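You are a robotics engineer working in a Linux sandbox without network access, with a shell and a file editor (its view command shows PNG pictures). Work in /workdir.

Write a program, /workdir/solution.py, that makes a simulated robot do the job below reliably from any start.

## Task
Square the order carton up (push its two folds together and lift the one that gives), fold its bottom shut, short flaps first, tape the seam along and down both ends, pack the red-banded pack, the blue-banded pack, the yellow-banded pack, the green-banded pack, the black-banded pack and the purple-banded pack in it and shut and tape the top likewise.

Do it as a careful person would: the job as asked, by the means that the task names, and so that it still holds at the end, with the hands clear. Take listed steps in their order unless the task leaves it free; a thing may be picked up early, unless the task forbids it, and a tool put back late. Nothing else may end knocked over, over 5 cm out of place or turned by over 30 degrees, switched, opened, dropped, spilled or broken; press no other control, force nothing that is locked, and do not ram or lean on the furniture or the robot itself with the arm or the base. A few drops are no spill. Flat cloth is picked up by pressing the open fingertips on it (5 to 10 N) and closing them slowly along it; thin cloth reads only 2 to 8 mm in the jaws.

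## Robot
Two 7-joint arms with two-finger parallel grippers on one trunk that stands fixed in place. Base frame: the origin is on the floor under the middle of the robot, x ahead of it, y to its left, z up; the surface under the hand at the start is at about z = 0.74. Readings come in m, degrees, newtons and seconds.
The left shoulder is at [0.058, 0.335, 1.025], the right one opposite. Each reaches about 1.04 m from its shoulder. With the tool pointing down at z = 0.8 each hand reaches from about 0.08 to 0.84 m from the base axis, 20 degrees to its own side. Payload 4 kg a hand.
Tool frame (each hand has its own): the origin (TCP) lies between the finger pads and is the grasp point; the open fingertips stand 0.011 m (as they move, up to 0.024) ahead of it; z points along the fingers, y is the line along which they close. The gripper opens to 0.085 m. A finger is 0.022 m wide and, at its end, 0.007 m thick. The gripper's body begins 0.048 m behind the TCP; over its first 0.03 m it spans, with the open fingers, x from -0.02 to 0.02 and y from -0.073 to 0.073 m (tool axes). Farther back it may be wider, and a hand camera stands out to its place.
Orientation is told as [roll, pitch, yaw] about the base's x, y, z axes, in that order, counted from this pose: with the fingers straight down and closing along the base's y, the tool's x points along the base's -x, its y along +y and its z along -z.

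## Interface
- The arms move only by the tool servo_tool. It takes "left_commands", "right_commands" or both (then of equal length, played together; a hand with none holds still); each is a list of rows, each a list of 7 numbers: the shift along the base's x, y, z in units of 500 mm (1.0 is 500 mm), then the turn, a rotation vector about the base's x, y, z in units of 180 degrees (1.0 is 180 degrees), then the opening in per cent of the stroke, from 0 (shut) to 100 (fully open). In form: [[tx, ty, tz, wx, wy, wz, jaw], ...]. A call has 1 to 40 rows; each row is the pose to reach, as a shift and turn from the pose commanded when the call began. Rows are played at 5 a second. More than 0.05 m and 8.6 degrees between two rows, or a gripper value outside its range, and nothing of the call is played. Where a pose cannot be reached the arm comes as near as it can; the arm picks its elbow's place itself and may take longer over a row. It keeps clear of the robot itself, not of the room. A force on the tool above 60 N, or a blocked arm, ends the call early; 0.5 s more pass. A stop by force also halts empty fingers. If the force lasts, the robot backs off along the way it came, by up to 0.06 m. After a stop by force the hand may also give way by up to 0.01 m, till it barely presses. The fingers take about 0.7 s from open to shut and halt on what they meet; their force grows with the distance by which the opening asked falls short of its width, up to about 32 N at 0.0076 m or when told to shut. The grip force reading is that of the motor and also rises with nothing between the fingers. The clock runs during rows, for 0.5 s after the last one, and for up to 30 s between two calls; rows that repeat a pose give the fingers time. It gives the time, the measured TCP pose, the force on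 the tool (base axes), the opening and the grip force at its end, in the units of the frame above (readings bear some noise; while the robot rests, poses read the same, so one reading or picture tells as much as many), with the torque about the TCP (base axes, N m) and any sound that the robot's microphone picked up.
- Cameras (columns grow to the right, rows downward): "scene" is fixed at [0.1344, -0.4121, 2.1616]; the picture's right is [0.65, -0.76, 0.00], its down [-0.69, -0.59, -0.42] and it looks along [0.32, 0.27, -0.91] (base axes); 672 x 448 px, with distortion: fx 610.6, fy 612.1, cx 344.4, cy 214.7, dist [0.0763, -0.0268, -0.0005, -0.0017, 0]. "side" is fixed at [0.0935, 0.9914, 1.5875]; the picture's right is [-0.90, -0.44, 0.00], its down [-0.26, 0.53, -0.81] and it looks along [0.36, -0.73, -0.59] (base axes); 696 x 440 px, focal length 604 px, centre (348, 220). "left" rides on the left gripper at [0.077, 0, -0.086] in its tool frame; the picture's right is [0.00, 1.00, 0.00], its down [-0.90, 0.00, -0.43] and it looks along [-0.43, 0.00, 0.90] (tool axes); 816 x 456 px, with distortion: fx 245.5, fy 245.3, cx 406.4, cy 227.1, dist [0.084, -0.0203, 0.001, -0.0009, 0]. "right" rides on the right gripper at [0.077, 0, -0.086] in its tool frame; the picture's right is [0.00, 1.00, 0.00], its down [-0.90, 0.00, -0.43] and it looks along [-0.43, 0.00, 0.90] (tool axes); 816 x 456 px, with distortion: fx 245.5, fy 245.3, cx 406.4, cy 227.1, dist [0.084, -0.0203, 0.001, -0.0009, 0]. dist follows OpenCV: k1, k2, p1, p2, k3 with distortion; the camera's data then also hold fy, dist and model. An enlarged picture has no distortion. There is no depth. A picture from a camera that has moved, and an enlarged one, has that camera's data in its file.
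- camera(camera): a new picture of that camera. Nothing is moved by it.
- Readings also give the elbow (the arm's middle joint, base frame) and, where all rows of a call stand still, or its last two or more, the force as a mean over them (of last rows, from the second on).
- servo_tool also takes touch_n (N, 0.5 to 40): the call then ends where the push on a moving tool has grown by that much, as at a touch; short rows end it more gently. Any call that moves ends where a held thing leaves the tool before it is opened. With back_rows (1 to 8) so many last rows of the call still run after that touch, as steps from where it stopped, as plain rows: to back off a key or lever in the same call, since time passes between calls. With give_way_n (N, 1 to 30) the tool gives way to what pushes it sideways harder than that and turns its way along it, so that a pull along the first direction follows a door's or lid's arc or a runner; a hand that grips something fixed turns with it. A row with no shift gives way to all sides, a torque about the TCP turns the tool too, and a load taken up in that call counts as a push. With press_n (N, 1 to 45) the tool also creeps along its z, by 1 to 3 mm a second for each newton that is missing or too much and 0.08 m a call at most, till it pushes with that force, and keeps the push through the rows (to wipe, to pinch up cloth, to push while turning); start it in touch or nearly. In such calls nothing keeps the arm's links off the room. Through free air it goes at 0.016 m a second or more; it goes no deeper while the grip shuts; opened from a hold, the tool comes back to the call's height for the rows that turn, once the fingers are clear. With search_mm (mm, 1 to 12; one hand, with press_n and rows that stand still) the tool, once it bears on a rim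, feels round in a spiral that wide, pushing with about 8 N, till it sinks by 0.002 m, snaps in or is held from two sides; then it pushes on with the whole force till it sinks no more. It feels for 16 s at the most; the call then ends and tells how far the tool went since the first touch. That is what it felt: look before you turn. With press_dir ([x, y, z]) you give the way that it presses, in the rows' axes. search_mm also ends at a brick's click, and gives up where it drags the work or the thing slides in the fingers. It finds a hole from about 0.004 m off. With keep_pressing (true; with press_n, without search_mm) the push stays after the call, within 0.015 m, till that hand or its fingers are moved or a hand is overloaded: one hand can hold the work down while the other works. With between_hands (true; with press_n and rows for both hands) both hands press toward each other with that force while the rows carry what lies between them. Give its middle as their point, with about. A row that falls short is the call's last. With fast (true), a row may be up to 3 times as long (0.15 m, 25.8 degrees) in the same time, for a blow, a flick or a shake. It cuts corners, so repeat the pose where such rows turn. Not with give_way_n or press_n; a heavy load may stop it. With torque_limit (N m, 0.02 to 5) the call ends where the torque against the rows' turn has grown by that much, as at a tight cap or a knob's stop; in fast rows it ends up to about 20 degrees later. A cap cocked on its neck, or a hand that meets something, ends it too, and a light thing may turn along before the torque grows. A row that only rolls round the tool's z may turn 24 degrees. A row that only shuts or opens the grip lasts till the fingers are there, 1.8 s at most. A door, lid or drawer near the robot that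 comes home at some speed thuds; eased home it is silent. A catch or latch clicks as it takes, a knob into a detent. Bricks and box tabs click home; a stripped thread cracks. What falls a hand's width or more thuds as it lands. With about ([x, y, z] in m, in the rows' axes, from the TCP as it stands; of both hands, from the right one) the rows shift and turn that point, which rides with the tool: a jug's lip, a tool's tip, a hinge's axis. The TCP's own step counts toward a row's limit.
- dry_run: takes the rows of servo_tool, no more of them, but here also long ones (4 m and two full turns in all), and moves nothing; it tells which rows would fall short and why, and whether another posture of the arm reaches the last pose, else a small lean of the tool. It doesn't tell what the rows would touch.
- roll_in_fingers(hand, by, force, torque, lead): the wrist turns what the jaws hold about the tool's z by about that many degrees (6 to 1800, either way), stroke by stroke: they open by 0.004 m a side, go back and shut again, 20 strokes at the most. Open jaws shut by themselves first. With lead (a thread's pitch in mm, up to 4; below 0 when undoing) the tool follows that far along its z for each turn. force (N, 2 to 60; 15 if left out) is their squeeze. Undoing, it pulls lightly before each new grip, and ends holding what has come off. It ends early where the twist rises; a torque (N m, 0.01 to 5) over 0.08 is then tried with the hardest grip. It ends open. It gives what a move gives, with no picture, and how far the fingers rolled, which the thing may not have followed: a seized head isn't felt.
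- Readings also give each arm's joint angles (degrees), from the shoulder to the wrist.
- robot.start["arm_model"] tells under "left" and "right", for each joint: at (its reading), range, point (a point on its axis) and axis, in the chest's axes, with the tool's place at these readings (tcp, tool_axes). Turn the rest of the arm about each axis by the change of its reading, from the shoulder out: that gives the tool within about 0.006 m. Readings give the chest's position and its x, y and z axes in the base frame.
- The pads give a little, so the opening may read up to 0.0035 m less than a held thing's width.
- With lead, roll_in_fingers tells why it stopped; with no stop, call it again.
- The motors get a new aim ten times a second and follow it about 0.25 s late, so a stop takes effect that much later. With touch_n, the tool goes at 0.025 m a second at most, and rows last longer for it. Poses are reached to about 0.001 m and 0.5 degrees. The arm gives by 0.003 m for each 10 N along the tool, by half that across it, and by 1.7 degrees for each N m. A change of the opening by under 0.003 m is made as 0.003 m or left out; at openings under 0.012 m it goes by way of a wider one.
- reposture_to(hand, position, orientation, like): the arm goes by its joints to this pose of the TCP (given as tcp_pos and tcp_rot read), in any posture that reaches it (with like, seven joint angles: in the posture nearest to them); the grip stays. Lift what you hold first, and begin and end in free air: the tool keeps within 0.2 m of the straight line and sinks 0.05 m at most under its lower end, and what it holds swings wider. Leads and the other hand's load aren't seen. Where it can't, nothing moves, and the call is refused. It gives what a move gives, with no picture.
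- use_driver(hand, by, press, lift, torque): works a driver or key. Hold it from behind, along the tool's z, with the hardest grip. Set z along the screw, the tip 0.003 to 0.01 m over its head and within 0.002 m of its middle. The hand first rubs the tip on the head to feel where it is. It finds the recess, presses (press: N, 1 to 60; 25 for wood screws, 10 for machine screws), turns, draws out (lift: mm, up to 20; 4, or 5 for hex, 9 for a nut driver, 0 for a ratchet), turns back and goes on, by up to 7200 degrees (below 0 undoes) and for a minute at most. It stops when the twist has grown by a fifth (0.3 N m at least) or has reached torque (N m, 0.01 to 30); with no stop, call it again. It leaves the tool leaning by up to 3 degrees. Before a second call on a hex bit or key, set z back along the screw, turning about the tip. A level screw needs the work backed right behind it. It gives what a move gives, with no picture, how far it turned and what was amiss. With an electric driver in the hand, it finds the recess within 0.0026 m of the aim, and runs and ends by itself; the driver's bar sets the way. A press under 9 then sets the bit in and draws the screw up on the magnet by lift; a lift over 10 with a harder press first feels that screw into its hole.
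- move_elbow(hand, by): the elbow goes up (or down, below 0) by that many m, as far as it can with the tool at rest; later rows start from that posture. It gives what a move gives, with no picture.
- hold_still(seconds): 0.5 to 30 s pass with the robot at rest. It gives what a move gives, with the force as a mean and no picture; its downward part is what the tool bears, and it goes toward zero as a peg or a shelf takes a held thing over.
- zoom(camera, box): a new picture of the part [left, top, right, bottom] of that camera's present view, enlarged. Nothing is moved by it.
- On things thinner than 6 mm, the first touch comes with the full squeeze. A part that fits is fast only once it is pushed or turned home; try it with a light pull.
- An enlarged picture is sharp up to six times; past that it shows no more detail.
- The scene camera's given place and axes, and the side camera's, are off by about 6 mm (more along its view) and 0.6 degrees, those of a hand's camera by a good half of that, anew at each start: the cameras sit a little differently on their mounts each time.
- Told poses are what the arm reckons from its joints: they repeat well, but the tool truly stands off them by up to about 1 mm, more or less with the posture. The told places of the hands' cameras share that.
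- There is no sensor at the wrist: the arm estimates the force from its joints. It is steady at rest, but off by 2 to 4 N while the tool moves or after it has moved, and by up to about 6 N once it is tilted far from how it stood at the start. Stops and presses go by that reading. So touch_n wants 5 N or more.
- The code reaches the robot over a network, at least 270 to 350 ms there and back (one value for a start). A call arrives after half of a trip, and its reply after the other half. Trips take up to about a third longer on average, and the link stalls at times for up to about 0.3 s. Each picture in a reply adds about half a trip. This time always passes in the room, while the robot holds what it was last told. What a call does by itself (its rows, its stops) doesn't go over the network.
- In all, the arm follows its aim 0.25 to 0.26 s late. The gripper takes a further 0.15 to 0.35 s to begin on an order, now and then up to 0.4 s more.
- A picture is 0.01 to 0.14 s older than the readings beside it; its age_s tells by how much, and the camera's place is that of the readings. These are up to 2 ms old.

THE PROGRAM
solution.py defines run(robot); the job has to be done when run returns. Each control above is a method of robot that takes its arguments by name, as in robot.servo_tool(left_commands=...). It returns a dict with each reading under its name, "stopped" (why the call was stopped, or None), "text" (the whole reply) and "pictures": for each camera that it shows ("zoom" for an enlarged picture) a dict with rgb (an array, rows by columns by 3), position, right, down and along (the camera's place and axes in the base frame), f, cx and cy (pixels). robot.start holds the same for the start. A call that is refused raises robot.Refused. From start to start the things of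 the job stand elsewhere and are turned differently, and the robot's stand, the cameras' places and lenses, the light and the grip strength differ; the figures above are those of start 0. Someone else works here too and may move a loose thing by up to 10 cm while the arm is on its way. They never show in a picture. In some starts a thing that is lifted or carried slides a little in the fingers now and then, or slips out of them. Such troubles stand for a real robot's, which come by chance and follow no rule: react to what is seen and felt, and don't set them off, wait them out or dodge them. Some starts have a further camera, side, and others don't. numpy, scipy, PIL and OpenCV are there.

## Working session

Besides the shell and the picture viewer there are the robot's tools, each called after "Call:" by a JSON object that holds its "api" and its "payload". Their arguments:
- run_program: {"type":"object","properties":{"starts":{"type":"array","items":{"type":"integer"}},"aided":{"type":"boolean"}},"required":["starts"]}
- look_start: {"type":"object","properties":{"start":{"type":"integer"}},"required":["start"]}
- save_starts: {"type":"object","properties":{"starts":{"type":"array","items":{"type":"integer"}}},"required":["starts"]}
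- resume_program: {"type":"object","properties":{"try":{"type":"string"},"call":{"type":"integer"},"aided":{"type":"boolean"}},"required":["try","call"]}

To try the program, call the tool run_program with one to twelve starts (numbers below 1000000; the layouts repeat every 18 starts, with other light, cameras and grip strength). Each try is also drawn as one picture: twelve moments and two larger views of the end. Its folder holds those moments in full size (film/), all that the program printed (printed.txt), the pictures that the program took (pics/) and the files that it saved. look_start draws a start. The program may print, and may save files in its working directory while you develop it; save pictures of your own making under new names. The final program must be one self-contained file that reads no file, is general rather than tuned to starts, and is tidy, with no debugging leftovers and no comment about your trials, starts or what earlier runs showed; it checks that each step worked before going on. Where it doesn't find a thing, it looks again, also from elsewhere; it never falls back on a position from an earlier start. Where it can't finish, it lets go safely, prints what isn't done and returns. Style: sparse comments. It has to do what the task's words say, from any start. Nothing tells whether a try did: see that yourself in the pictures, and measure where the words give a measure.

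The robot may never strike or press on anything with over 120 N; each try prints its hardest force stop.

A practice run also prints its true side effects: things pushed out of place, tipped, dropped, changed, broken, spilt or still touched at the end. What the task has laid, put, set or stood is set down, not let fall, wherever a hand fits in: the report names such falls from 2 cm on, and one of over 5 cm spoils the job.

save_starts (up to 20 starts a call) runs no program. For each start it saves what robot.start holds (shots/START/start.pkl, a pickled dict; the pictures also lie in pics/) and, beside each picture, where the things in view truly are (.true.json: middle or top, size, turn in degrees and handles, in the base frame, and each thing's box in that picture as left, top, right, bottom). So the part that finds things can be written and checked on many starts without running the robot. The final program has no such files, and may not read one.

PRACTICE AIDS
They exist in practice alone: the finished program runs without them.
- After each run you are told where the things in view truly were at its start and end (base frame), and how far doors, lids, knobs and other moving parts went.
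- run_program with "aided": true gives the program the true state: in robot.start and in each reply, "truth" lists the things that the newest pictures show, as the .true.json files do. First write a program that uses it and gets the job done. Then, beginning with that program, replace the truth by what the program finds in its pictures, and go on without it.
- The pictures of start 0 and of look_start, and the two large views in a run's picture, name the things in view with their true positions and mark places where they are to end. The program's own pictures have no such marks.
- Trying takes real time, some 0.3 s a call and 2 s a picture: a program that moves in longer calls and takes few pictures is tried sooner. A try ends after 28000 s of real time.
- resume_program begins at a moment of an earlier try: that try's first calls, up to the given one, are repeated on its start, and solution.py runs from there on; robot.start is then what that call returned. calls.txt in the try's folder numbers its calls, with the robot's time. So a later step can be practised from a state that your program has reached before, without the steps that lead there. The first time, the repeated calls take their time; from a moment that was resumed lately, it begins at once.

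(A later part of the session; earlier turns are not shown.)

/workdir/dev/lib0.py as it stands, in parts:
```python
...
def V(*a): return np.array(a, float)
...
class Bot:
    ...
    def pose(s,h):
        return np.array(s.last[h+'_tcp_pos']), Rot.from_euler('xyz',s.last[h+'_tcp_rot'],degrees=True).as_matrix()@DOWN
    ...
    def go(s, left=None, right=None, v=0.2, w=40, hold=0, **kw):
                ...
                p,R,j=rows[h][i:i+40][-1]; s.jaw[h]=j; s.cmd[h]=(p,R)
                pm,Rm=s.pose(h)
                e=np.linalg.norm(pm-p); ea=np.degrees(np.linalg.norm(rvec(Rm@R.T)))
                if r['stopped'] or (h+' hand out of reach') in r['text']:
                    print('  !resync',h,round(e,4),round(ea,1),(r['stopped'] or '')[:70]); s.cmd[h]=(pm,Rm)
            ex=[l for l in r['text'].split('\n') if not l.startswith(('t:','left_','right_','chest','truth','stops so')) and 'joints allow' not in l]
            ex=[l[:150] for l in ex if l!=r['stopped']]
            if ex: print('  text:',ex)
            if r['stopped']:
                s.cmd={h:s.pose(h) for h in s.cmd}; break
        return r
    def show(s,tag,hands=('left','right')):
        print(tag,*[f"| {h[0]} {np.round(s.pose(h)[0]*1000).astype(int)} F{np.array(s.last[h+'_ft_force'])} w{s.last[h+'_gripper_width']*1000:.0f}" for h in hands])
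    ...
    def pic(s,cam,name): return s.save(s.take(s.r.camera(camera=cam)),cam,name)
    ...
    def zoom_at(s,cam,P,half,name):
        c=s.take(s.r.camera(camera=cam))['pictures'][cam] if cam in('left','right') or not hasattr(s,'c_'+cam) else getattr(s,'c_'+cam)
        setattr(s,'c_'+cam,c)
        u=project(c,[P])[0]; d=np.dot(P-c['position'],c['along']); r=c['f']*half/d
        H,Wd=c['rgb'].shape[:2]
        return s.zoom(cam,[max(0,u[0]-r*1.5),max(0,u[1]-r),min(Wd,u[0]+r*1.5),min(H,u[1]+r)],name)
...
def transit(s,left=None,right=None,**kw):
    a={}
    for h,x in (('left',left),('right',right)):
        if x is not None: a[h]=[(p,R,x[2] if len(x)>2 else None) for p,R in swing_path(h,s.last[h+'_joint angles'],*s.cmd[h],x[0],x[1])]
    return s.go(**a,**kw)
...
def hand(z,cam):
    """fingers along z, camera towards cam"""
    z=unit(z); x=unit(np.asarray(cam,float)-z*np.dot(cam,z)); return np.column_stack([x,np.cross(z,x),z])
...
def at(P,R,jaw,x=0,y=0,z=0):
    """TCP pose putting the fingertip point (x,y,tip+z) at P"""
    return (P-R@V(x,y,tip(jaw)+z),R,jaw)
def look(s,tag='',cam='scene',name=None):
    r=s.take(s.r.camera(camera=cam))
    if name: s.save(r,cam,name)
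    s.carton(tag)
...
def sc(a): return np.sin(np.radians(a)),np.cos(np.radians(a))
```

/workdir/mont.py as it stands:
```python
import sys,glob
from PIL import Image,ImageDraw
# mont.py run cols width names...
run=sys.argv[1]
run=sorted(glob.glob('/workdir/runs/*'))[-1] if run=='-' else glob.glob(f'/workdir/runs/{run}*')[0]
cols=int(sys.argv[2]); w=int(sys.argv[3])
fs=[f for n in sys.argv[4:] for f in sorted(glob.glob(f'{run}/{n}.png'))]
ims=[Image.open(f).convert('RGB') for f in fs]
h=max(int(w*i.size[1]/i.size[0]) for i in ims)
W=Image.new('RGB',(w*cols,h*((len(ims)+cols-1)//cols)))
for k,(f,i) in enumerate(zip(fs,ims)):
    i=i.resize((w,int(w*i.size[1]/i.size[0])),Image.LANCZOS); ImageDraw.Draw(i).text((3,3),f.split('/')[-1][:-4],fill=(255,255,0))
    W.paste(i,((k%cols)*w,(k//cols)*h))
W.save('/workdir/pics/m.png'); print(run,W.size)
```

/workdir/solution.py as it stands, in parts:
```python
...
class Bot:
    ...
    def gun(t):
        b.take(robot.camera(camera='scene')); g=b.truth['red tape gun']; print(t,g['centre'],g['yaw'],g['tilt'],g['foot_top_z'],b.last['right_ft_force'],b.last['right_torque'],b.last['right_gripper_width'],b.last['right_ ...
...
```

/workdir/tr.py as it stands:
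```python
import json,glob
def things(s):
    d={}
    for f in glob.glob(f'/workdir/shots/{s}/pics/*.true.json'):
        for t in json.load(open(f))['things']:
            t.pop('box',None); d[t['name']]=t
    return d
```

```bash
cd /workdir && for r in 012 015 017 018 019; do echo "=== $r"; f=$(ls -d runs/${r}*); sed -n '/^def run(robot)/,$p' $f/solution.py; done
```

```text
=== 012
def run(robot):
    b=Bot(robot)
    def RR(t): s,c=sc(t); return hand(V(0,s,-c),-Y)
    def R(y,z,t=0): return at(V(0.595,y,z),RR(t),80,-0.011)
    def arc(a,yl=0.07,r=0.176):
        s,c=sc(a); return R(yl-0.22-r*c,0.7436+r*s,max(-15,45-a/2))
    b.cmd['right']=arc(120)[:2]; b.look()
    for a in (130,140,130,120,110,100,90):
        b.goo(right=arc(a,r=0.177),v=0.06); b.show(a,['right']); b.look()
    b.goo(right=arc(90,r=0.22),v=0.06); b.look()
    b.zoom_at('side',V(0.595,-0.05,0.82),0.2,'s1')
=== 015
def run(robot):
    b=Bot(robot)
    S={'left':1,'right':-1}
    R0={h:hand(-S[h]*Y,V(0.35,0,1)) for h in S}
    C0=V(0.594,-0.052,0.832)
    def G(h,gap): return V(0.594,-0.0545+S[h]*(0.1136+gap),0.868)
    b.go(left=(V(0.6,0.25,1.05),),right=(V(0.6,-0.25,1.05),))
    b.transit(**{h:at(G(h,0.03)+0.12*Z,R0[h],70) for h in S}); print(b.last['left_joint angles'],b.last['right_joint angles'])
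    b.go(**{h:[at(G(h,0.02),R0[h],70),at(G(h,0.005),R0[h],70)] for h in S})
    b.go(**{h:at(G(h,-0.003),R0[h],70) for h in S},v=0.02); b.show('grip'); b.look()
    W={h:[] for h in S}
    for a in np.arange(0,91,7.5):
        s,c=sc(a); C=V(0.594-0.03*a/90,-0.052,0.74+0.092*c+0.16*s+0.012); Q=rot(Y,a)
        for h in S: W[h].append(at(C+Q@(G(h,-0.003)-C0),Q@R0[h],70))
    b.go(**W,v=0.1,w=25); b.show('turned'); b.look();  print(b.last['left_joint angles'],b.last['right_joint angles'])
    b.zoom_at('side',V(0.595,-0.05,0.9),0.25,'s0')
    b.go(**{h:(b.cmd[h][0]-0.012*Z,) for h in S},v=0.03); b.show('set'); b.look()
    b.goo(**{h:(b.cmd[h][0]+0.03*Y*S[h],) for h in S},v=0.05); b.look()
    b.go(**{h:(b.cmd[h][0]+0.22*Z,) for h in S}); b.look()
    b.zoom_at('side',V(0.595,-0.05,0.9),0.25,'s1')
    for t in b.truth.values():
        if 'flap' in t['name']: print(t['name'],t['pivot'],t['axis'])
=== 017
def run(robot):
    b=Bot(robot)
    O=V(0.5655,-0.054,0.967)
    def flap(n,half,a,r,dz=0,off=0.002):
        s,c=sc(a); return O+n*half+dz*Z+r*(Z*c-n*s)+off*(n*c+Z*s)
    def lean(n,t): s,c=sc(t); return -n*s-Z*c
    def A(a,t,off=0.002):
        R=hand(lean(Y,t),X); return at(flap(Y,0.1118,a,0.066,-0.004,off)+0.025*X,R,100,0,0.0425*np.sign(R[1,1]))
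    def B(n,half,a,t,r,dz=0,off=0.002,d=0*X,jaw=80):
        return at(flap(n,half,a,r,dz,off)+d,hand(lean(n,t),n),jaw,-0.011*np.clip((90-t-a)/10,-1,1))
    def Bs(a,off=0.002): return B(-Y,0.1118,a,35,0.066-0.022*np.clip((a-45)/20,0,1),-0.004,off,0.025*X)
    b.transit(left=A(0,25,0.03),right=Bs(0,0.03)); print(b.last['left_joint angles'],b.last['right_joint angles']); b.look()
    b.goo(left=[A(a,25) for a in range(0,46,15)],right=[Bs(a) for a in range(0,46,15)],v=0.08); b.show(45); b.look()
    b.goo(left=[A(a,t) for a,t in ((55,25),(70,25),(85,22),(92,10))],right=[Bs(a) for a in (60,75,90,95)],v=0.08); b.show(90); b.look()
    b.zoom_at('side',O,0.2,'s0')
    b.goo(left=[(),A(95,0)],right=[(b.cmd['right'][0]+V(0,-0.06,0.06),),(b.cmd['right'][0]+V(0,-0.14,0.1),)],v=0.1); b.show('held'); b.look()
    def F(a,off=0.002): return B(-X,0.0916,a,35,0.07-0.022*np.clip((a-45)/20,0,1),0,off)
    p,R,j=F(0,0.04)
    b.transit(right=(p+V(-0.02,-0.17,0.03),R,j)); b.go(right=(p,R,j)); print(b.last['right_joint angles'])
    for aa in ((0,15,30),(45,60),(75,92)):
        b.goo(right=[F(a) for a in aa],v=0.08); b.show(aa); b.look()
    b.zoom_at('side',O,0.2,'s1')
    def K(a,off=0.002): return B(X,0.0916,a,5,0.075-0.022*np.clip((a-75)/20,0,1),0,off)
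    p,R,j=K(0,0.02)
    b.goo(left=[(b.cmd['left'][0]+0.125*Z,),(p+0.04*Z,R,j),(p,R,j)]); b.show('behind'); b.look()
    for aa in ((0,15,30),(45,60),(75,92)):
        b.goo(left=[K(a) for a in aa],v=0.08); b.show(aa); b.look()
    b.zoom_at('side',O,0.2,'s2')
    b.goo(left=[K(a) for a in (75,60,45,30)],right=[F(a) for a in (75,60,45,30)],v=0.08); b.look()
    b.go(left=(b.cmd['left'][0]+V(0,0.1,0.06),),right=(b.cmd['right'][0]+V(0,-0.1,0.06),))
    b.zoom_at('side',O,0.2,'s3')
=== 018
def run(robot):
    b=Bot(robot)
    O=V(0.570,-0.052,0.967)
    def flap(n,half,a,r,dz=0,off=0.002):
        s,c=sc(a); return O+n*half+dz*Z+r*(Z*c-n*s)+off*(n*c+Z*s)
    def lean(n,t): s,c=sc(t); return -n*s-Z*c
    def B(n,half,a,t,r,dz=0,off=0.002,d=0*X,jaw=80):
        return at(flap(n,half,a,r,dz,off)+d,hand(lean(n,t),n),jaw,-0.011*np.clip((90-t-a)/10,-1,1))
    def F(a,off=0.002): return B(-X,0.0916,a,35,0.07-0.022*np.clip((a-45)/20,0,1),0,off)
    def K(a,off=0.002): return at(flap(X,0.0916,a,0.075,0,off),hand(lean(Y,35),X),0,-0.011,-0.007)
    p,R,j=K(0,0.02)
    b.goo(left=[(b.cmd['left'][0]+0.04*Z,),(b.cmd['left'][0]+0.125*Z,R,0),(p+0.04*Z,R,j),(p,R,j)],right=F(94)); b.show('behind'); b.look(); print(b.last['left_joint angles'])
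    for aa in ((0,15,30),(45,60),(75,92)):
        b.goo(left=[K(a) for a in aa],v=0.08); b.show(aa); b.look()
    b.goo(left=[K(a) for a in (75,60,45,30)],right=[F(a) for a in (75,60,45,30)],v=0.08); b.look()
    b.go(left=(b.cmd['left'][0]+V(0,0.1,0.06),),right=(b.cmd['right'][0]+V(0,-0.15,0.06),))
    G=V(0.552,-0.392,0.769); R=hand(-Z,X)
    b.transit(right=(G+0.15*Z,R,70))
    b.go(right=(G+0.002*Z,R,70)); b.go(right=(None,None,0)); b.show('grip'); print(b.last['right_gripper_force'])
    def gun(): b.look(); print(b.truth['red tape gun'],b.last['right_torque'])
    gun(); b.pic('right','s0')
    b.go(right=(G+0.1*Z,),v=0.1,hold=3); b.show('lift'); gun()
    b.take(robot.hold_still(seconds=5)); gun(); b.pic('right','s1')
=== 019
def run(robot):
    b=Bot(robot)
    def gun(t):
        b.take(robot.camera(camera='scene')); g=b.truth['red tape gun']; print(t,g['centre'],g['yaw'],g['tilt'],g['foot_top_z'],b.last['right_ft_force'],b.last['right_torque'],b.last['right_gripper_width'],b.last['right_gripper_force'])
    gun('')
    for dx,z,sl in ((0.058,0.767,0),(0.058,0.775,0),(0.058,0.779,0),(0.058,0.784,0),(0.058,0.790,0),(0.05,0.778,25),(0.045,0.775,45)):
        s,c=sc(sl); R=hand(V(s,0,-c),X)
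        G=V(*b.truth['red tape gun']['handles'][0][:2],z)+dx*X
        b.go(right=(G,R,60)); b.go(right=(None,None,0),hold=2)
        b.go(right=(G+0.04*Z,),v=0.03,hold=3); gun((dx,z,sl))
        b.go(right=(G,),v=0.03); b.go(right=(None,None,60)); gun('   ')
    b.zoom_at('side',G,0.06,'s0')
```

View /workdir/start0/pics/000_scene.png

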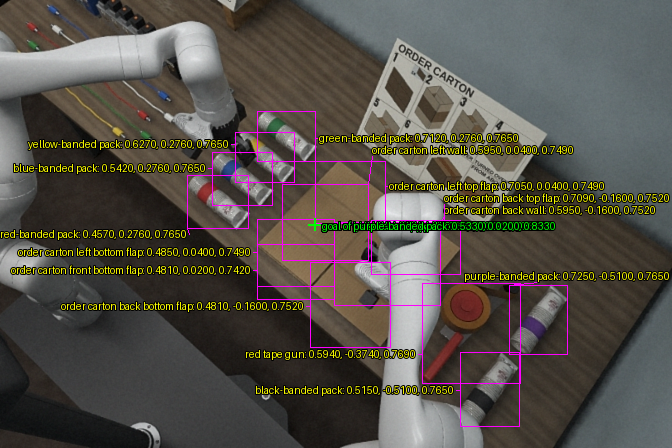

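View /workdir/start0/pics/000_side.png

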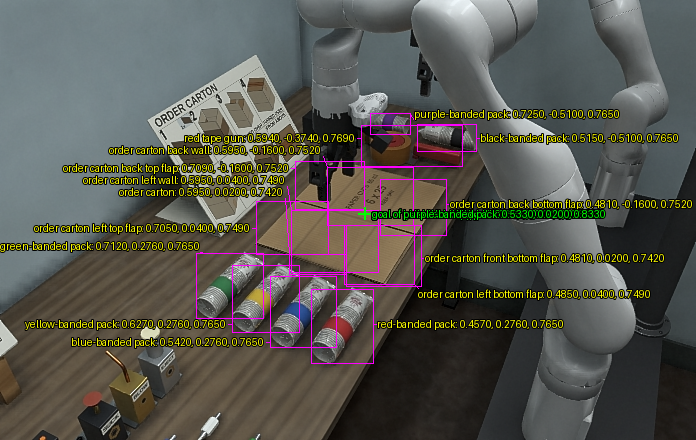

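```bash
cd /workdir && ls runs/018_start0 runs/019_start0 && ls runs/*/*.png | head -80 && python3 -c "
from tr import *
T=things(0)
for k,v in T.items(): print(k,{a:b for a,b in v.items() if a not in('name','box')})
" | cut -c1-420
```

```text
runs/018_start0:
calls.txt
film
film.png
pics
printed.txt
s0.json
s0.png
s1.json
s1.png
solution.py

runs/019_start0:
calls.txt
film
film.png
pics
printed.txt
s0.json
s0.png
solution.py
runs/002_start0/card.png
runs/002_start0/film.png
runs/002_start0/gun_r.png
runs/002_start0/gun_top.png
runs/002_start0/r1.png
runs/003_start0/a0.png
runs/003_start0/a1.png
runs/003_start0/a2.png
runs/003_start0/a3.png
runs/003_start0/card.png
runs/003_start0/card2.png
runs/003_start0/film.png
runs/003_start0/g1.png
runs/003_start0/g2.png
runs/004_start0/film.png
runs/004_start0/s0.png
runs/004_start0/s1.png
runs/004_start0/s2.png
runs/004_start0/s3.png
runs/005_start0/film.png
runs/005_start0/s0.png
runs/006_start0/film.png
runs/006_start0/s0.png
runs/007_start0/film.png
runs/007_start0/s0.png
runs/007_start0/s1.png
runs/008_start0/film.png
runs/008_start0/s0.png
runs/008_start0/s1.png
runs/009_start0/film.png
runs/009_start0/s0.png
runs/009_start0/s1.png
runs/010_start0/film.png
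runs/011_start0/film.png
runs/011_start0/s0.png
runs/011_start0/s1.png
runs/012_start0/film.png
runs/012_start0/s1.png
runs/013_start0/film.png
runs/013_start0/s1.png
runs/014_start0/film.png
runs/014_start0/s0.png
runs/014_start0/s1.png
runs/015_start0/film.png
runs/015_start0/s0.png
runs/015_start0/s1.png
runs/016_start0/film.png
runs/016_start0/s1.png
runs/017_start0/film.png
runs/017_start0/s0.png
runs/017_start0/s1.png
runs/017_start0/s2.png
runs/017_start0/s3.png
runs/018_start0/film.png
runs/018_start0/s0.png
runs/018_start0/s1.png
runs/019_start0/film.png
runs/019_start0/s0.png
order carton {'centre': [0.595, 0.02, 0.742], 'size': [0.22, 0.136, 0.004], 'yaw': -90.0, 'tilt': 0, 'foot_top_z': [0.74, 0.743]}
red-banded pack {'centre': [0.457, 0.276, 0.765], 'size': [0.051, 0.051, 0.169], 'yaw': 0.0, 'tilt': 90, 'foot_top_z': [0.733, 0.796]}
order carton inside {'top': [0.533, 0.02, 0.833], 'size': [0.208, 0.168], 'yaw': -90.0}
blue-banded pack {'centre': [0.542, 0.276, 0.765], 'size': [0.051, 0.051, 0.169], 'yaw': 0.0, 'tilt': 90, 'foot_top_z': [0.733, 0.796]}
yellow-banded pack {'centre': [0.627, 0.276, 0.765], 'size': [0.051, 0.051, 0.169], 'yaw': 0.0, 'tilt': 90, 'foot_top_z': [0.733, 0.796]}
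green-banded pack {'centre': [0.712, 0.276, 0.765], 'size': [0.051, 0.051, 0.169], 'yaw': 0.0, 'tilt': 90, 'foot_top_z': [0.733, 0.796]}
black-banded pack {'centre': [0.515, -0.51, 0.765], 'size': [0.051, 0.051, 0.169], 'yaw': 90.0, 'tilt': 90, 'foot_top_z': [0.733, 0.796]}
purple-banded pack {'centre': [0.725, -0.51, 0.765], 'size': [0.051, 0.051, 0.169], 'yaw': 90.0, 'tilt': 90, 'foot_top_z': [0.733, 0.796]}
order carton back bottom flap {'centre': [0.481, -0.16, 0.752], 'handles': [[0.444, -0.195, 0.752]], 'moves': 'turns', 'axis': [0.0, -1.0, 0.0], 'pivot': [0.527, -0.16, 0.752], 'now': 0.0, 'shut_open': [90.0, 0.0]}
order carton back wall {'centre': [0.595, -0.16, 0.752], 'moves': 'turns', 'axis': [-1.0, 0.0, 0.0], 'pivot': [0.595, -0.27, 0.75], 'now': 178.0, 'shut_open': [90.0, 0.0]}
red tape gun {'centre': [0.594, -0.374, 0.769], 'size': [0.307, 0.125, 0.058], 'yaw': 0.0, 'tilt': 0, 'foot_top_z': [0.74, 0.798], 'handles': [[0.5, -0.392, 0.769]]}
order carton left bottom flap {'centre': [0.485, 0.04, 0.749], 'handles': [[0.448, 0.011, 0.75]], 'moves': 'turns', 'axis': [0.0, -1.0, 0.03], 'pivot': [0.531, 0.04, 0.749], 'now': 0.0, 'shut_open': [90.0, 0.0]}
order carton left wall {'centre': [0.595, 0.04, 0.749], 'moves': 'turns', 'axis': [-1.0, 0.0, 0.0], 'pivot': [0.595, -0.05, 0.75], 'now': 2.0, 'shut_open': [90.0, 0.0]}
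order carton front bottom flap {'centre': [0.481, 0.02, 0.742], 'handles': [[0.444, 0.056, 0.742]], 'moves': 'turns', 'axis': [0.0, 1.0, 0.0], 'pivot': [0.527, 0.02, 0.742], 'now': 0.0, 'shut_open': [90.0, 0.0]}
order carton back top flap {'centre': [0.709, -0.16, 0.752], 'handles': [[0.746, -0.16, 0.752]], 'moves': 'turns', 'axis': [0.0, 1.0, 0.0], 'pivot': [0.663, -0.16, 0.752], 'now': 0.0, 'shut_open': [90.0, 0.0]}
order carton left top flap {'centre': [0.705, 0.04, 0.749], 'handles': [[0.742, 0.04, 0.749]], 'moves': 'turns', 'axis': [0.0, 1.0, -0.03], 'pivot': [0.659, 0.04, 0.749], 'now': 0.0, 'shut_open': [90.0, 0.0]}
```

```bash
cd /workdir && python3 mont.py 003 2 800 card card2 g1 g2
```

```text
/workdir/runs/003_start0 (1600, 1010)
```

View /workdir/pics/m.png

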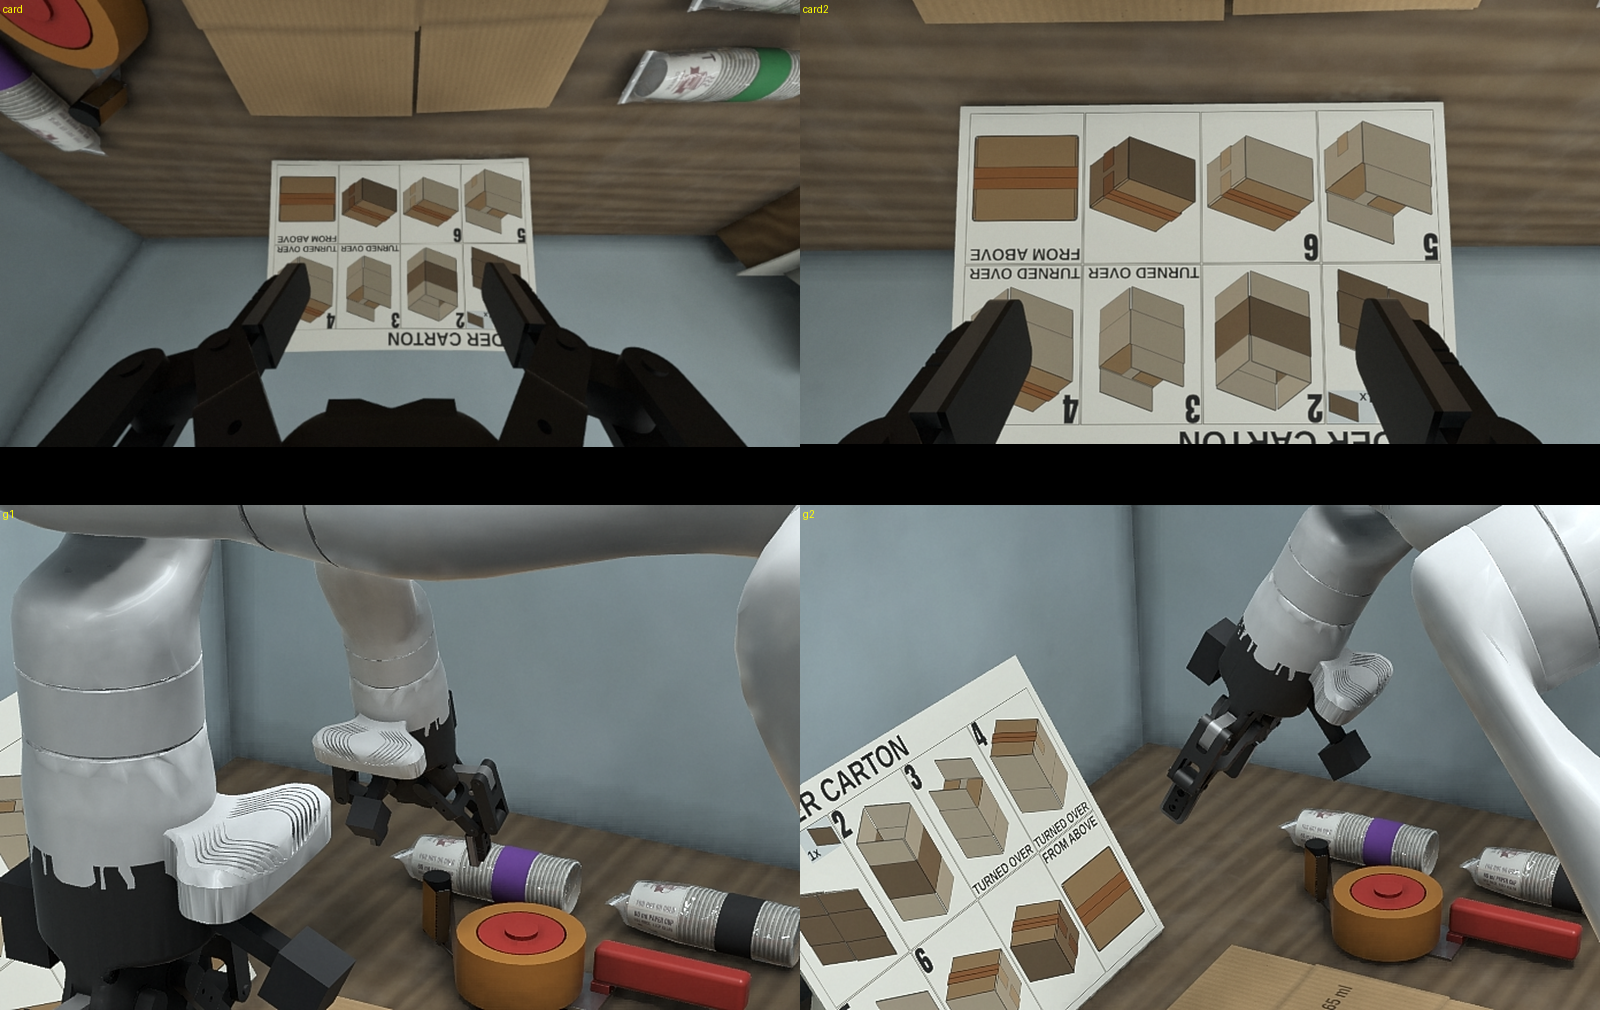

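View /workdir/runs/002_start0/gun_top.png

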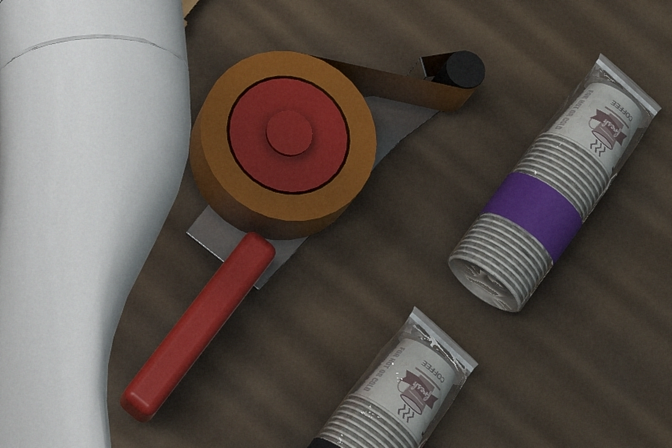

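```bash
cd /workdir && python3 - <<'E'
s=open('dev/lib0.py').read()
s=s.replace("""            if r['stopped']:
                s.cmd={h:s.pose(h) for h in s.cmd}; break""","""            if r['stopped'] or 'hand out of reach' in r['text']:
                s.cmd={h:s.pose(h) for h in s.cmd}; break""")
open('dev/lib0.py','w').write(s)
E
./mk <<'E'
def run(robot):
    b=Bot(robot)
    O=V(0.570,-0.052,0.969)
    RL=hand(V(0,-0.5,-0.866),Y)
    b.transit(left=at(O+V(0,0.08,0.08),RL,100,-0.011))
    b.go(left=at(O+V(0,0.08,-0.003),RL,100,-0.011),v=0.08); b.show('held'); b.look()
    H=V(0.5,-0.392,0.769); s,c=sc(20); Rg=hand(V(s,0,-c),X); G=H+V(0.052,0,0.004)
    b.go(right=[(G+0.1*Z,Rg,60),(G,Rg,60)]); b.go(right=(None,None,0),hold=2)
    b.go(right=(G+0.25*Z,),v=0.1); b.look(); print(b.truth['red tape gun'])
    rel=G-(H+V(0.2355,-0.0325,0))
    def gp(u,h,lam,t=Y):
        s,c=sc(lam); gx=-Z*c-t*s; gy=-t*c+Z*s; Q=np.column_stack([gx,gy,np.cross(gx,gy)])
        return O+t*u+Z*h+Q@rel,Q@Rg,0
    b.go(right=(V(0.6,-0.3,1.1),)); b.transit(right=gp(-0.16,-0.055,-10)); print(b.last['right_joint angles'])
    b.go(right=gp(-0.135,-0.055,-10),hold=2); b.show('near'); b.look(); print(b.truth['red tape gun'])
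    b.pic('right','s0')
    for u in (-0.128,-0.125,-0.122,-0.119):
        b.go(right=gp(u,-0.055,-10),v=0.02,hold=2); b.show(u)
    b.look(); b.pic('right','s1')
    for h in (-0.04,-0.02,0):
        b.go(right=gp(-0.119,h,-10),v=0.04,hold=2); b.show(h)
    b.look(); b.pic('right','s2'); print(b.truth['red tape gun'])
    b.go(right=[gp(-0.1136-0.006*sc(a)[1],0.006*sc(a)[0],-10+a/3) for a in (30,60,90)],v=0.04,w=20,hold=2); b.show('corner')
    for u in (-0.09,-0.06):
        b.go(right=gp(u,0.006,10),v=0.04,hold=2); b.show(u)
    b.look(); b.pic('right','s3'); print(b.truth['red tape gun']); b.zoom_at('scene',O-0.08*Y,0.12,'s4'); b.pic('left','s5')
    print(list(b.truth))
E
```

```text
(no output)
```

Call:
{"api": "resume_program", "payload": {"try": "018_start0", "call": 115, "aided": true}}

```text
start 0: the program ran to its end; ended at 221 s after 31 calls; force stops 0; side effects: order carton back bottom is still touched; order carton front bottom is still touched; order gun is still touched; picture: runs/020_start0/film.png
truly, at the start (base frame, m): order carton middle [0.595, 0.02, 0.742], turned -90.0 degrees; red-banded pack middle [0.457, 0.276, 0.765], turned 0.0 degrees; order carton inside top [0.533, 0.02, 0.833], turned -90.0 degrees; blue-banded pack middle [0.542, 0.276, 0.765], turned 0.0 degrees; yellow-banded pack middle [0.627, 0.276, 0.765], turned 0.0 degrees; green-banded pack middle [0.712, 0.276, 0.765], turned 0.0 degrees; black-banded pack middle [0.515, -0.51, 0.765], turned 90.0 degrees; purple-banded pack middle [0.725, -0.51, 0.765], turned 90.0 degrees; order carton back bottom flap middle [0.481, -0.16, 0.752], turned to 0.0 degrees (shut 90.0, open 0.0); order carton back wall middle [0.595, -0.16, 0.752],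 turned to 178.0 degrees (shut 90.0, open 0.0); red tape gun middle [0.594, -0.374, 0.769], turned 0.0 degrees; order carton left bottom flap middle [0.485, 0.04, 0.749], turned to 0.0 degrees (shut 90.0, open 0.0); order carton left wall middle [0.595, 0.04, 0.749], turned to 2.0 degrees (shut 90.0, open 0.0); order carton front bottom flap middle [0.481, 0.02, 0.742], turned to 0.0 degrees (shut 90.0, open 0.0); order carton back top flap middle [0.709, -0.16, 0.752], turned to 0.0 degrees (shut 90.0, open 0.0); order carton left top flap middle [0.705, 0.04, 0.749], turned to 0.0 degrees (shut 90.0, open 0.0)
truly, at the end (base frame, m): order carton middle [0.48, -0.052, 0.899], turned -90.0 degrees; red-banded pack middle [0.457, 0.276, 0.765], turned 0.0 degrees; order carton inside top [0.572, -0.052, 0.961], turned -90.0 degrees; blue-banded pack middle [0.542, 0.276, 0.765], turned 0.0 degrees; yellow-banded pack middle [0.627, 0.276, 0.765], turned 0.0 degrees; green-banded pack middle [0.712, 0.276, 0.765], turned 0.0 degrees; black-banded pack middle [0.515, -0.51, 0.765], turned 90.0 degrees; purple-banded pack middle [0.725, -0.51, 0.765], turned 90.0 degrees; order carton left bottom flap middle [0.571, 0.013, 0.963], turned to 90.0 degrees (shut 90.0, open 0.0); red tape gun middle [0.59, -0.137, 1.127], turned -19.0 degrees; order carton left wall middle [0.572, 0.059, 0.899], turned to 89.4 degrees (shut 90.0, open 0.0); order carton front bottom flap middle [0.526, -0.052, 0.967], turned to 90.3 degrees (shut 90.0, open 0.0); order carton back bottom flap middle [0.618, -0.053, 0.967], turned to 90.3 degrees (shut 90.0, open 0.0); order carton back wall middle [0.664, -0.053, 0.899], turned to 90.6 degrees (shut 90.0, open 0.0); order carton right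 bottom flap middle [0.572, -0.119, 0.963], turned to 90.0 degrees (shut 90.0, open 0.0); order carton left top flap middle [0.572, 0.059, 0.789], turned to 0.0 degrees (shut 90.0, open 0.0)
truly, parts that move: order carton back bottom flap turns from 90 (shut) to 0 (open) degrees: 0 at the start, 0 to 90.3 on the way, 90.3 at the end; order carton back wall turns from 90 (shut) to 0 (open) degrees: 178 at the start, 90.5 to 178 on the way, 90.6 at the end; order carton left bottom flap turns from 90 (shut) to 0 (open) degrees: 0 at the start, 0 to 90 on the way, 90 at the end; order carton left wall turns from 90 (shut) to 0 (open) degrees: 2 at the start, 2 to 89.5 on the way, 89.4 at the end; order carton front bottom flap turns from 90 (shut) to 0 (open) degrees: 0 at the start, 0 to 90.3 on the way, 90.3 at the end; order carton back top flap turns from 90 (shut) to 0 (open) degrees: 0 at the start, 0 to 0 on the way, 0 at the end; order carton left top flap turns from 90 (shut) to 0 (open) degrees: 0 at the start, 0 to 0 on the way, 0 at the end; order carton right wall turns from 90 (shut) to 0 (open) degrees: 89.3 at the start, 89.3 to 89.5 on the way, 89.4 at the end
(row 18: joint 7 at its end (1 is at the shoulder); short by 0.002 m and 9.0 degrees']
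[-138.5, -1.7, -140.4, 122.7, -58.5, 1.5, 176.5]
near | l [572  42 982] F[ 3.6  0.7 17.5] w87 | r [ 565 -247 1108] F[-2.4 -1.5 16.9] w37
  C  [0.481, -0.052, 0.899] -90.0 90 bbf=90.3 bw=90.6 fbf=90.3 lbf=90.0 lw=89.4 rbf=90.0 rw=89.5
{'name': 'red tape gun', 'centre': [0.585, -0.237, 1.062], 'size': [0.307, 0.125, 0.058], 'yaw': 49.0, 'tilt': 107, 'foot_top_z': [0.901, 1.223], 'handles': [[0.547, -0.27, 1.143]]}
-0.128 | l [572  42 982] F[ 3.4  0.7 17.4] w87 | r [ 566 -242 1108] F[-1.7 -3.2 16. ] w37
-0.125 | l [572  42 982] F[ 3.7  0.7 17.6] w87 | r [ 566 -239 1107] F[-1.4 -2.9 17.9] w37
-0.122 | l [572  42 982] F[ 3.5  0.9 17.6] w87 | r [ 566 -236 1107] F[-2.4 -3.1 15.5] w37
-0.119 | l [572  42 982] F[ 3.4  0.9 17.6] w87 | r [ 566 -232 1107] F[-1.7 -3.7 16.7] w37
  C  [0.481, -0.052, 0.899] -90.0 90 bbf=90.3 bw=90.6 fbf=90.3 lbf=90.0 lw=89.4 rbf=90.0 rw=89.5
-0.04 | l [571  42 982] F[ 1.9  1.3 18.1] w87 | r [ 565 -232 1113] F[0.4 0.4 7.1] w37
-0.02 | l [571  42 982] F[ 2.1  1.2 18.2] w87 | r [ 565 -233 1130] F[-2.2  0.7  5.2] w27
0 | l [572  42 982] F[ 2.   0.9 18.2] w87 | r [ 566 -235 1144] F[-1.8  1.  -3.8] w22
  C  [0.48, -0.052, 0.899] -90.0 90 bbf=90.3 bw=90.6 fbf=90.3 lbf=90.0 lw=89.4 rbf=90.0 rw=89.5
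{'name': 'red tape gun', 'centre': [0.59, -0.246, 1.103], 'size': [0.307, 0.125, 0.058], 'yaw': 18.0, 'tilt': 117, 'foot_top_z': [0.945, 1.262], 'handles': [[0.547, -0.244, 1.188]]}
corner | l [572  42 982] F[ 2.2  0.9 17.8] w87 | r [ 566 -134 1158] F[-1.8 -1.6 -4.1] w22
-0.09 | l [572  42 982] F[ 2.1  1.  18.1] w87 | r [ 566 -142 1162] F[-0.8  1.1 -4.7] w22
-0.06 | l [572  42 982] F[ 2.1  0.8 18. ] w87 | r [ 566 -113 1162] F[-1.4 -1.4 -3.4] w22
  C  [0.48, -0.052, 0.899] -90.0 90 bbf=90.3 bw=90.6 fbf=90.3 lbf=90.0 lw=89.4 rbf=90.0 rw=89.4
{'name': 'red tape gun', 'centre': [0.59, -0.137, 1.127], 'size': [0.307, 0.125, 0.058], 'yaw': -19.0, 'tilt': 117, 'foot_top_z': [0.969, 1.285], 'handles': [[0.547, -0.105, 1.206]]}
['order carton', 'red-banded pack', 'blue-banded pack', 'yellow-banded pack', 'green-banded pack', 'black-banded pack', 'purple-banded pack', 'order carton back bottom flap', 'red tape gun', 'order carton left bottom flap', 'order carton front bottom flap', 'order carton left wall', 'order carton right wall', 'order carton right bottom flap', 'order carton back wall', 'order carton right top flap', 'order carton left top flap', 'order carton inside']
```

```bash
cd /workdir && ./pr | head -12 | cut -c1-260; python3 mont.py - 3 600 s0 s2 s3 s4 s5; cat runs/020_start0/calls.txt | sed -n '114,135p' | cut -c1-100
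```

```text
held | l [571  42 982] F[ 1.7  1.8 18.6] w87 | r [ 552 -392  919] F[ 0.   1.6 -0.5] w59
  C  [0.479, -0.052, 0.899] -90.0 90 bbf=90.3 bw=90.5 fbf=90.3 lbf=90.0 lw=89.5 rbf=90.0 rw=89.5
  C  [0.48, -0.052, 0.899] -90.0 90 bbf=90.3 bw=90.6 fbf=90.3 lbf=90.0 lw=89.4 rbf=90.0 rw=89.5
{'name': 'red tape gun', 'centre': [0.597, -0.376, 1.005], 'size': [0.307, 0.125, 0.058], 'yaw': 0.0, 'tilt': 21, 'foot_top_z': [0.921, 1.089], 'handles': [[0.51, -0.393, 1.04]]}
  !resync right 0.0128 53.3 
  text: ['right hand out of reach, approached as far as the arm can: row 18 (row 18: joint 7 at its end (1 is at the shoulder); short by 0.002 m and 9.0 degrees']
[-138.5, -1.7, -140.4, 122.7, -58.5, 1.5, 176.5]
near | l [572  42 982] F[ 3.6  0.7 17.5] w87 | r [ 565 -247 1108] F[-2.4 -1.5 16.9] w37
  C  [0.481, -0.052, 0.899] -90.0 90 bbf=90.3 bw=90.6 fbf=90.3 lbf=90.0 lw=89.4 rbf=90.0 rw=89.5
{'name': 'red tape gun', 'centre': [0.585, -0.237, 1.062], 'size': [0.307, 0.125, 0.058], 'yaw': 49.0, 'tilt': 107, 'foot_top_z': [0.901, 1.223], 'handles': [[0.547, -0.27, 1.143]]}
-0.128 | l [572  42 982] F[ 3.4  0.7 17.4] w87 | r [ 566 -242 1108] F[-1.7 -3.2 16. ] w37
-0.125 | l [572  42 982] F[ 3.7  0.7 17.6] w87 | r [ 566 -239 1107] F[-1.4 -2.9 17.9] w37
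/workdir/runs/020_start0 (1800, 800)
114 159.8 s servo_tool
115 165.5 s servo_tool
116 169.6 s servo_tool
117 171.7 s servo_tool
118 172.1 s camera
119 174.4 s servo_tool
120 176.4 s servo_tool
121 180.1 s servo_tool
122 180.5 s camera
123 182.4 s servo_tool
124 187.4 s servo_tool
125 190.8 s servo_tool
126 191.2 s camera
127 191.7 s camera
128 193.8 s servo_tool
129 195.3 s servo_tool
130 196.8 s servo_tool
131 198.2 s servo_tool
132 198.6 s camera
133 199.2 s camera
134 201.3 s servo_tool
135 203.1 s servo_tool
```

View /workdir/pics/m.png

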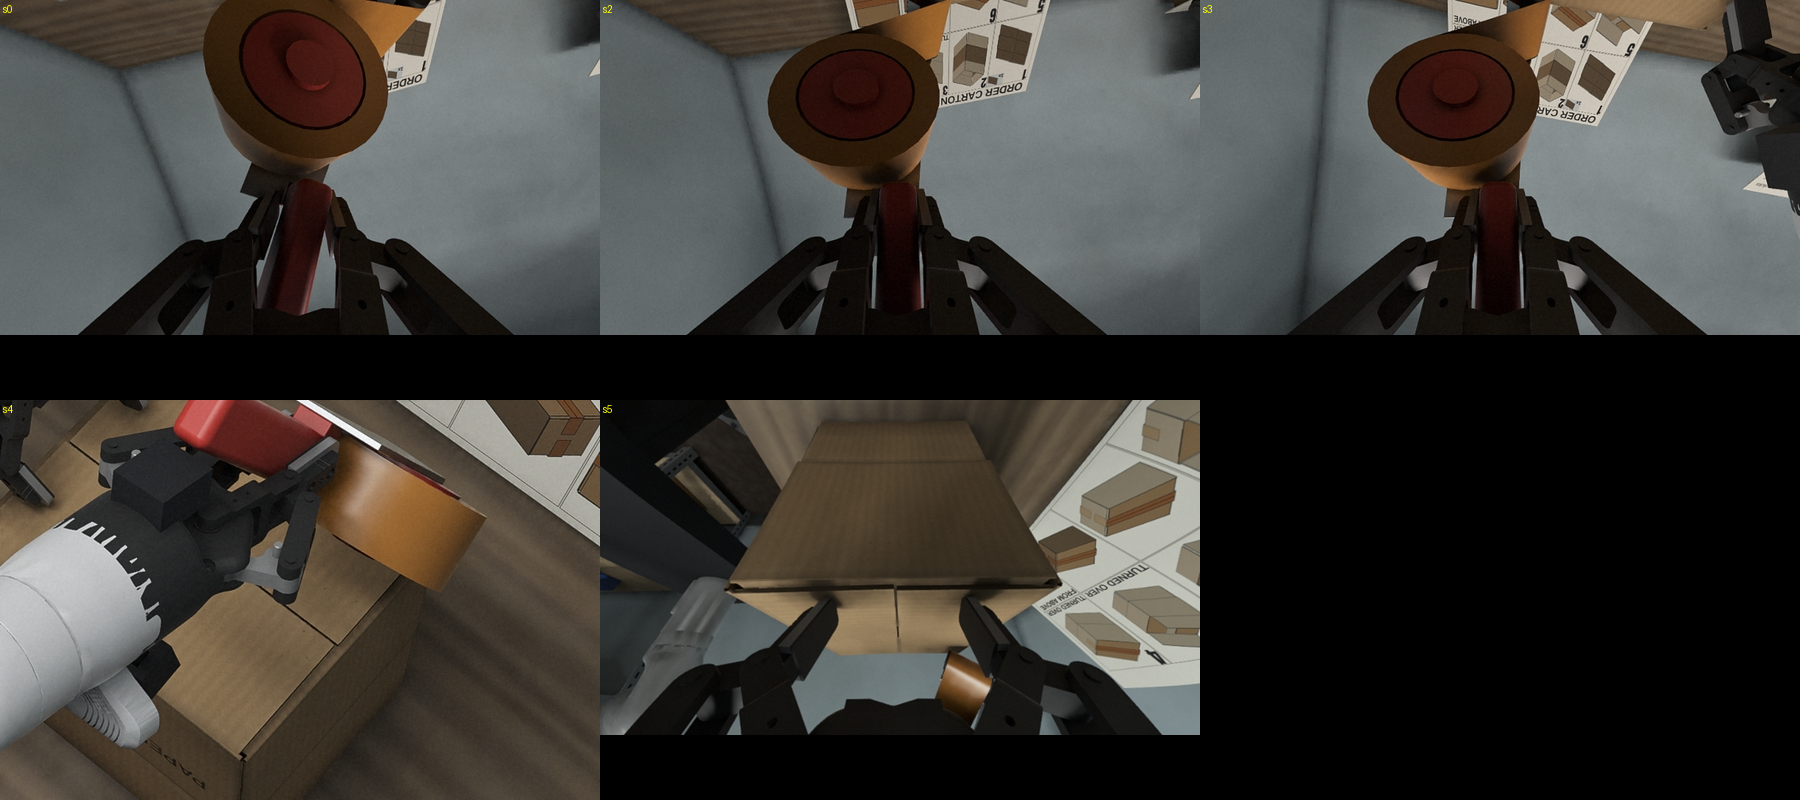

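```bash
cd /workdir && cat >> dev/lib0.py <<'E'
def gunT(s):
    g=s.truth['red tape gun']; print('  G',g['centre'],g['yaw'],g['tilt'],g['handles'][0],'tq',s.last['right_torque'])
Bot.gun=gunT
E
./mk <<'E'
def run(robot):
    b=Bot(robot)
    O=V(0.5715,-0.052,0.969)
    H=V(0.5,-0.392,0.769); s,c=sc(45); Rg=hand(V(s,0,-c),X); G=H+V(0.045,0,0.004)
    b.go(right=[(G+0.1*Z,Rg,60),(G,Rg,60)],hold=2); b.show('at'); b.go(right=(None,None,0),hold=2); b.show('grip'); b.look(); b.gun()
    b.go(right=(G+0.25*Z,),v=0.1); b.look(); b.gun(); b.zoom_at('side',G+0.25*Z,0.1,'s0')
    rel=G-(H+V(0.2355,-0.0325,0))
    def gp(u,h,lam,t=Y):
        s,c=sc(lam); gx=-Z*c-t*s; gy=-t*c+Z*s; Q=np.column_stack([gx,gy,np.cross(gx,gy)])
        return O+t*u+Z*h+Q@rel,Q@Rg,0
    b.go(right=(V(0.6,-0.3,1.1),)); b.transit(right=gp(-0.16,-0.055,-10)); print(b.last['right_joint angles'])
    b.go(right=gp(-0.135,-0.055,-10),hold=2); b.show('near'); b.look(); b.gun()
    for u in (-0.128,-0.125,-0.122,-0.119):
        b.go(right=gp(u,-0.055,-10),v=0.02,hold=2); b.show(u,['right']); print(b.last['right_torque'])
    b.look(); b.pic('right','s1')
    for h in (-0.04,-0.02,0):
        b.go(right=gp(-0.119,h,-10),v=0.04,hold=2); b.show(h,['right'])
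    b.look(); b.pic('right','s2'); b.gun()
    b.go(right=[gp(-0.1136-0.006*sc(a)[1],0.008*sc(a)[0],-10+a/3) for a in (30,60,90)],v=0.04,w=20,hold=2); b.show('corner')
    for u in (-0.09,-0.06):
        b.go(right=gp(u,0.008,20),v=0.04,hold=2); b.show(u,['right'])
    b.look(); b.pic('right','s3'); b.gun(); b.zoom_at('scene',O-0.08*Y,0.12,'s4'); b.pic('left','s5')
E
```

```text
(no output)
```

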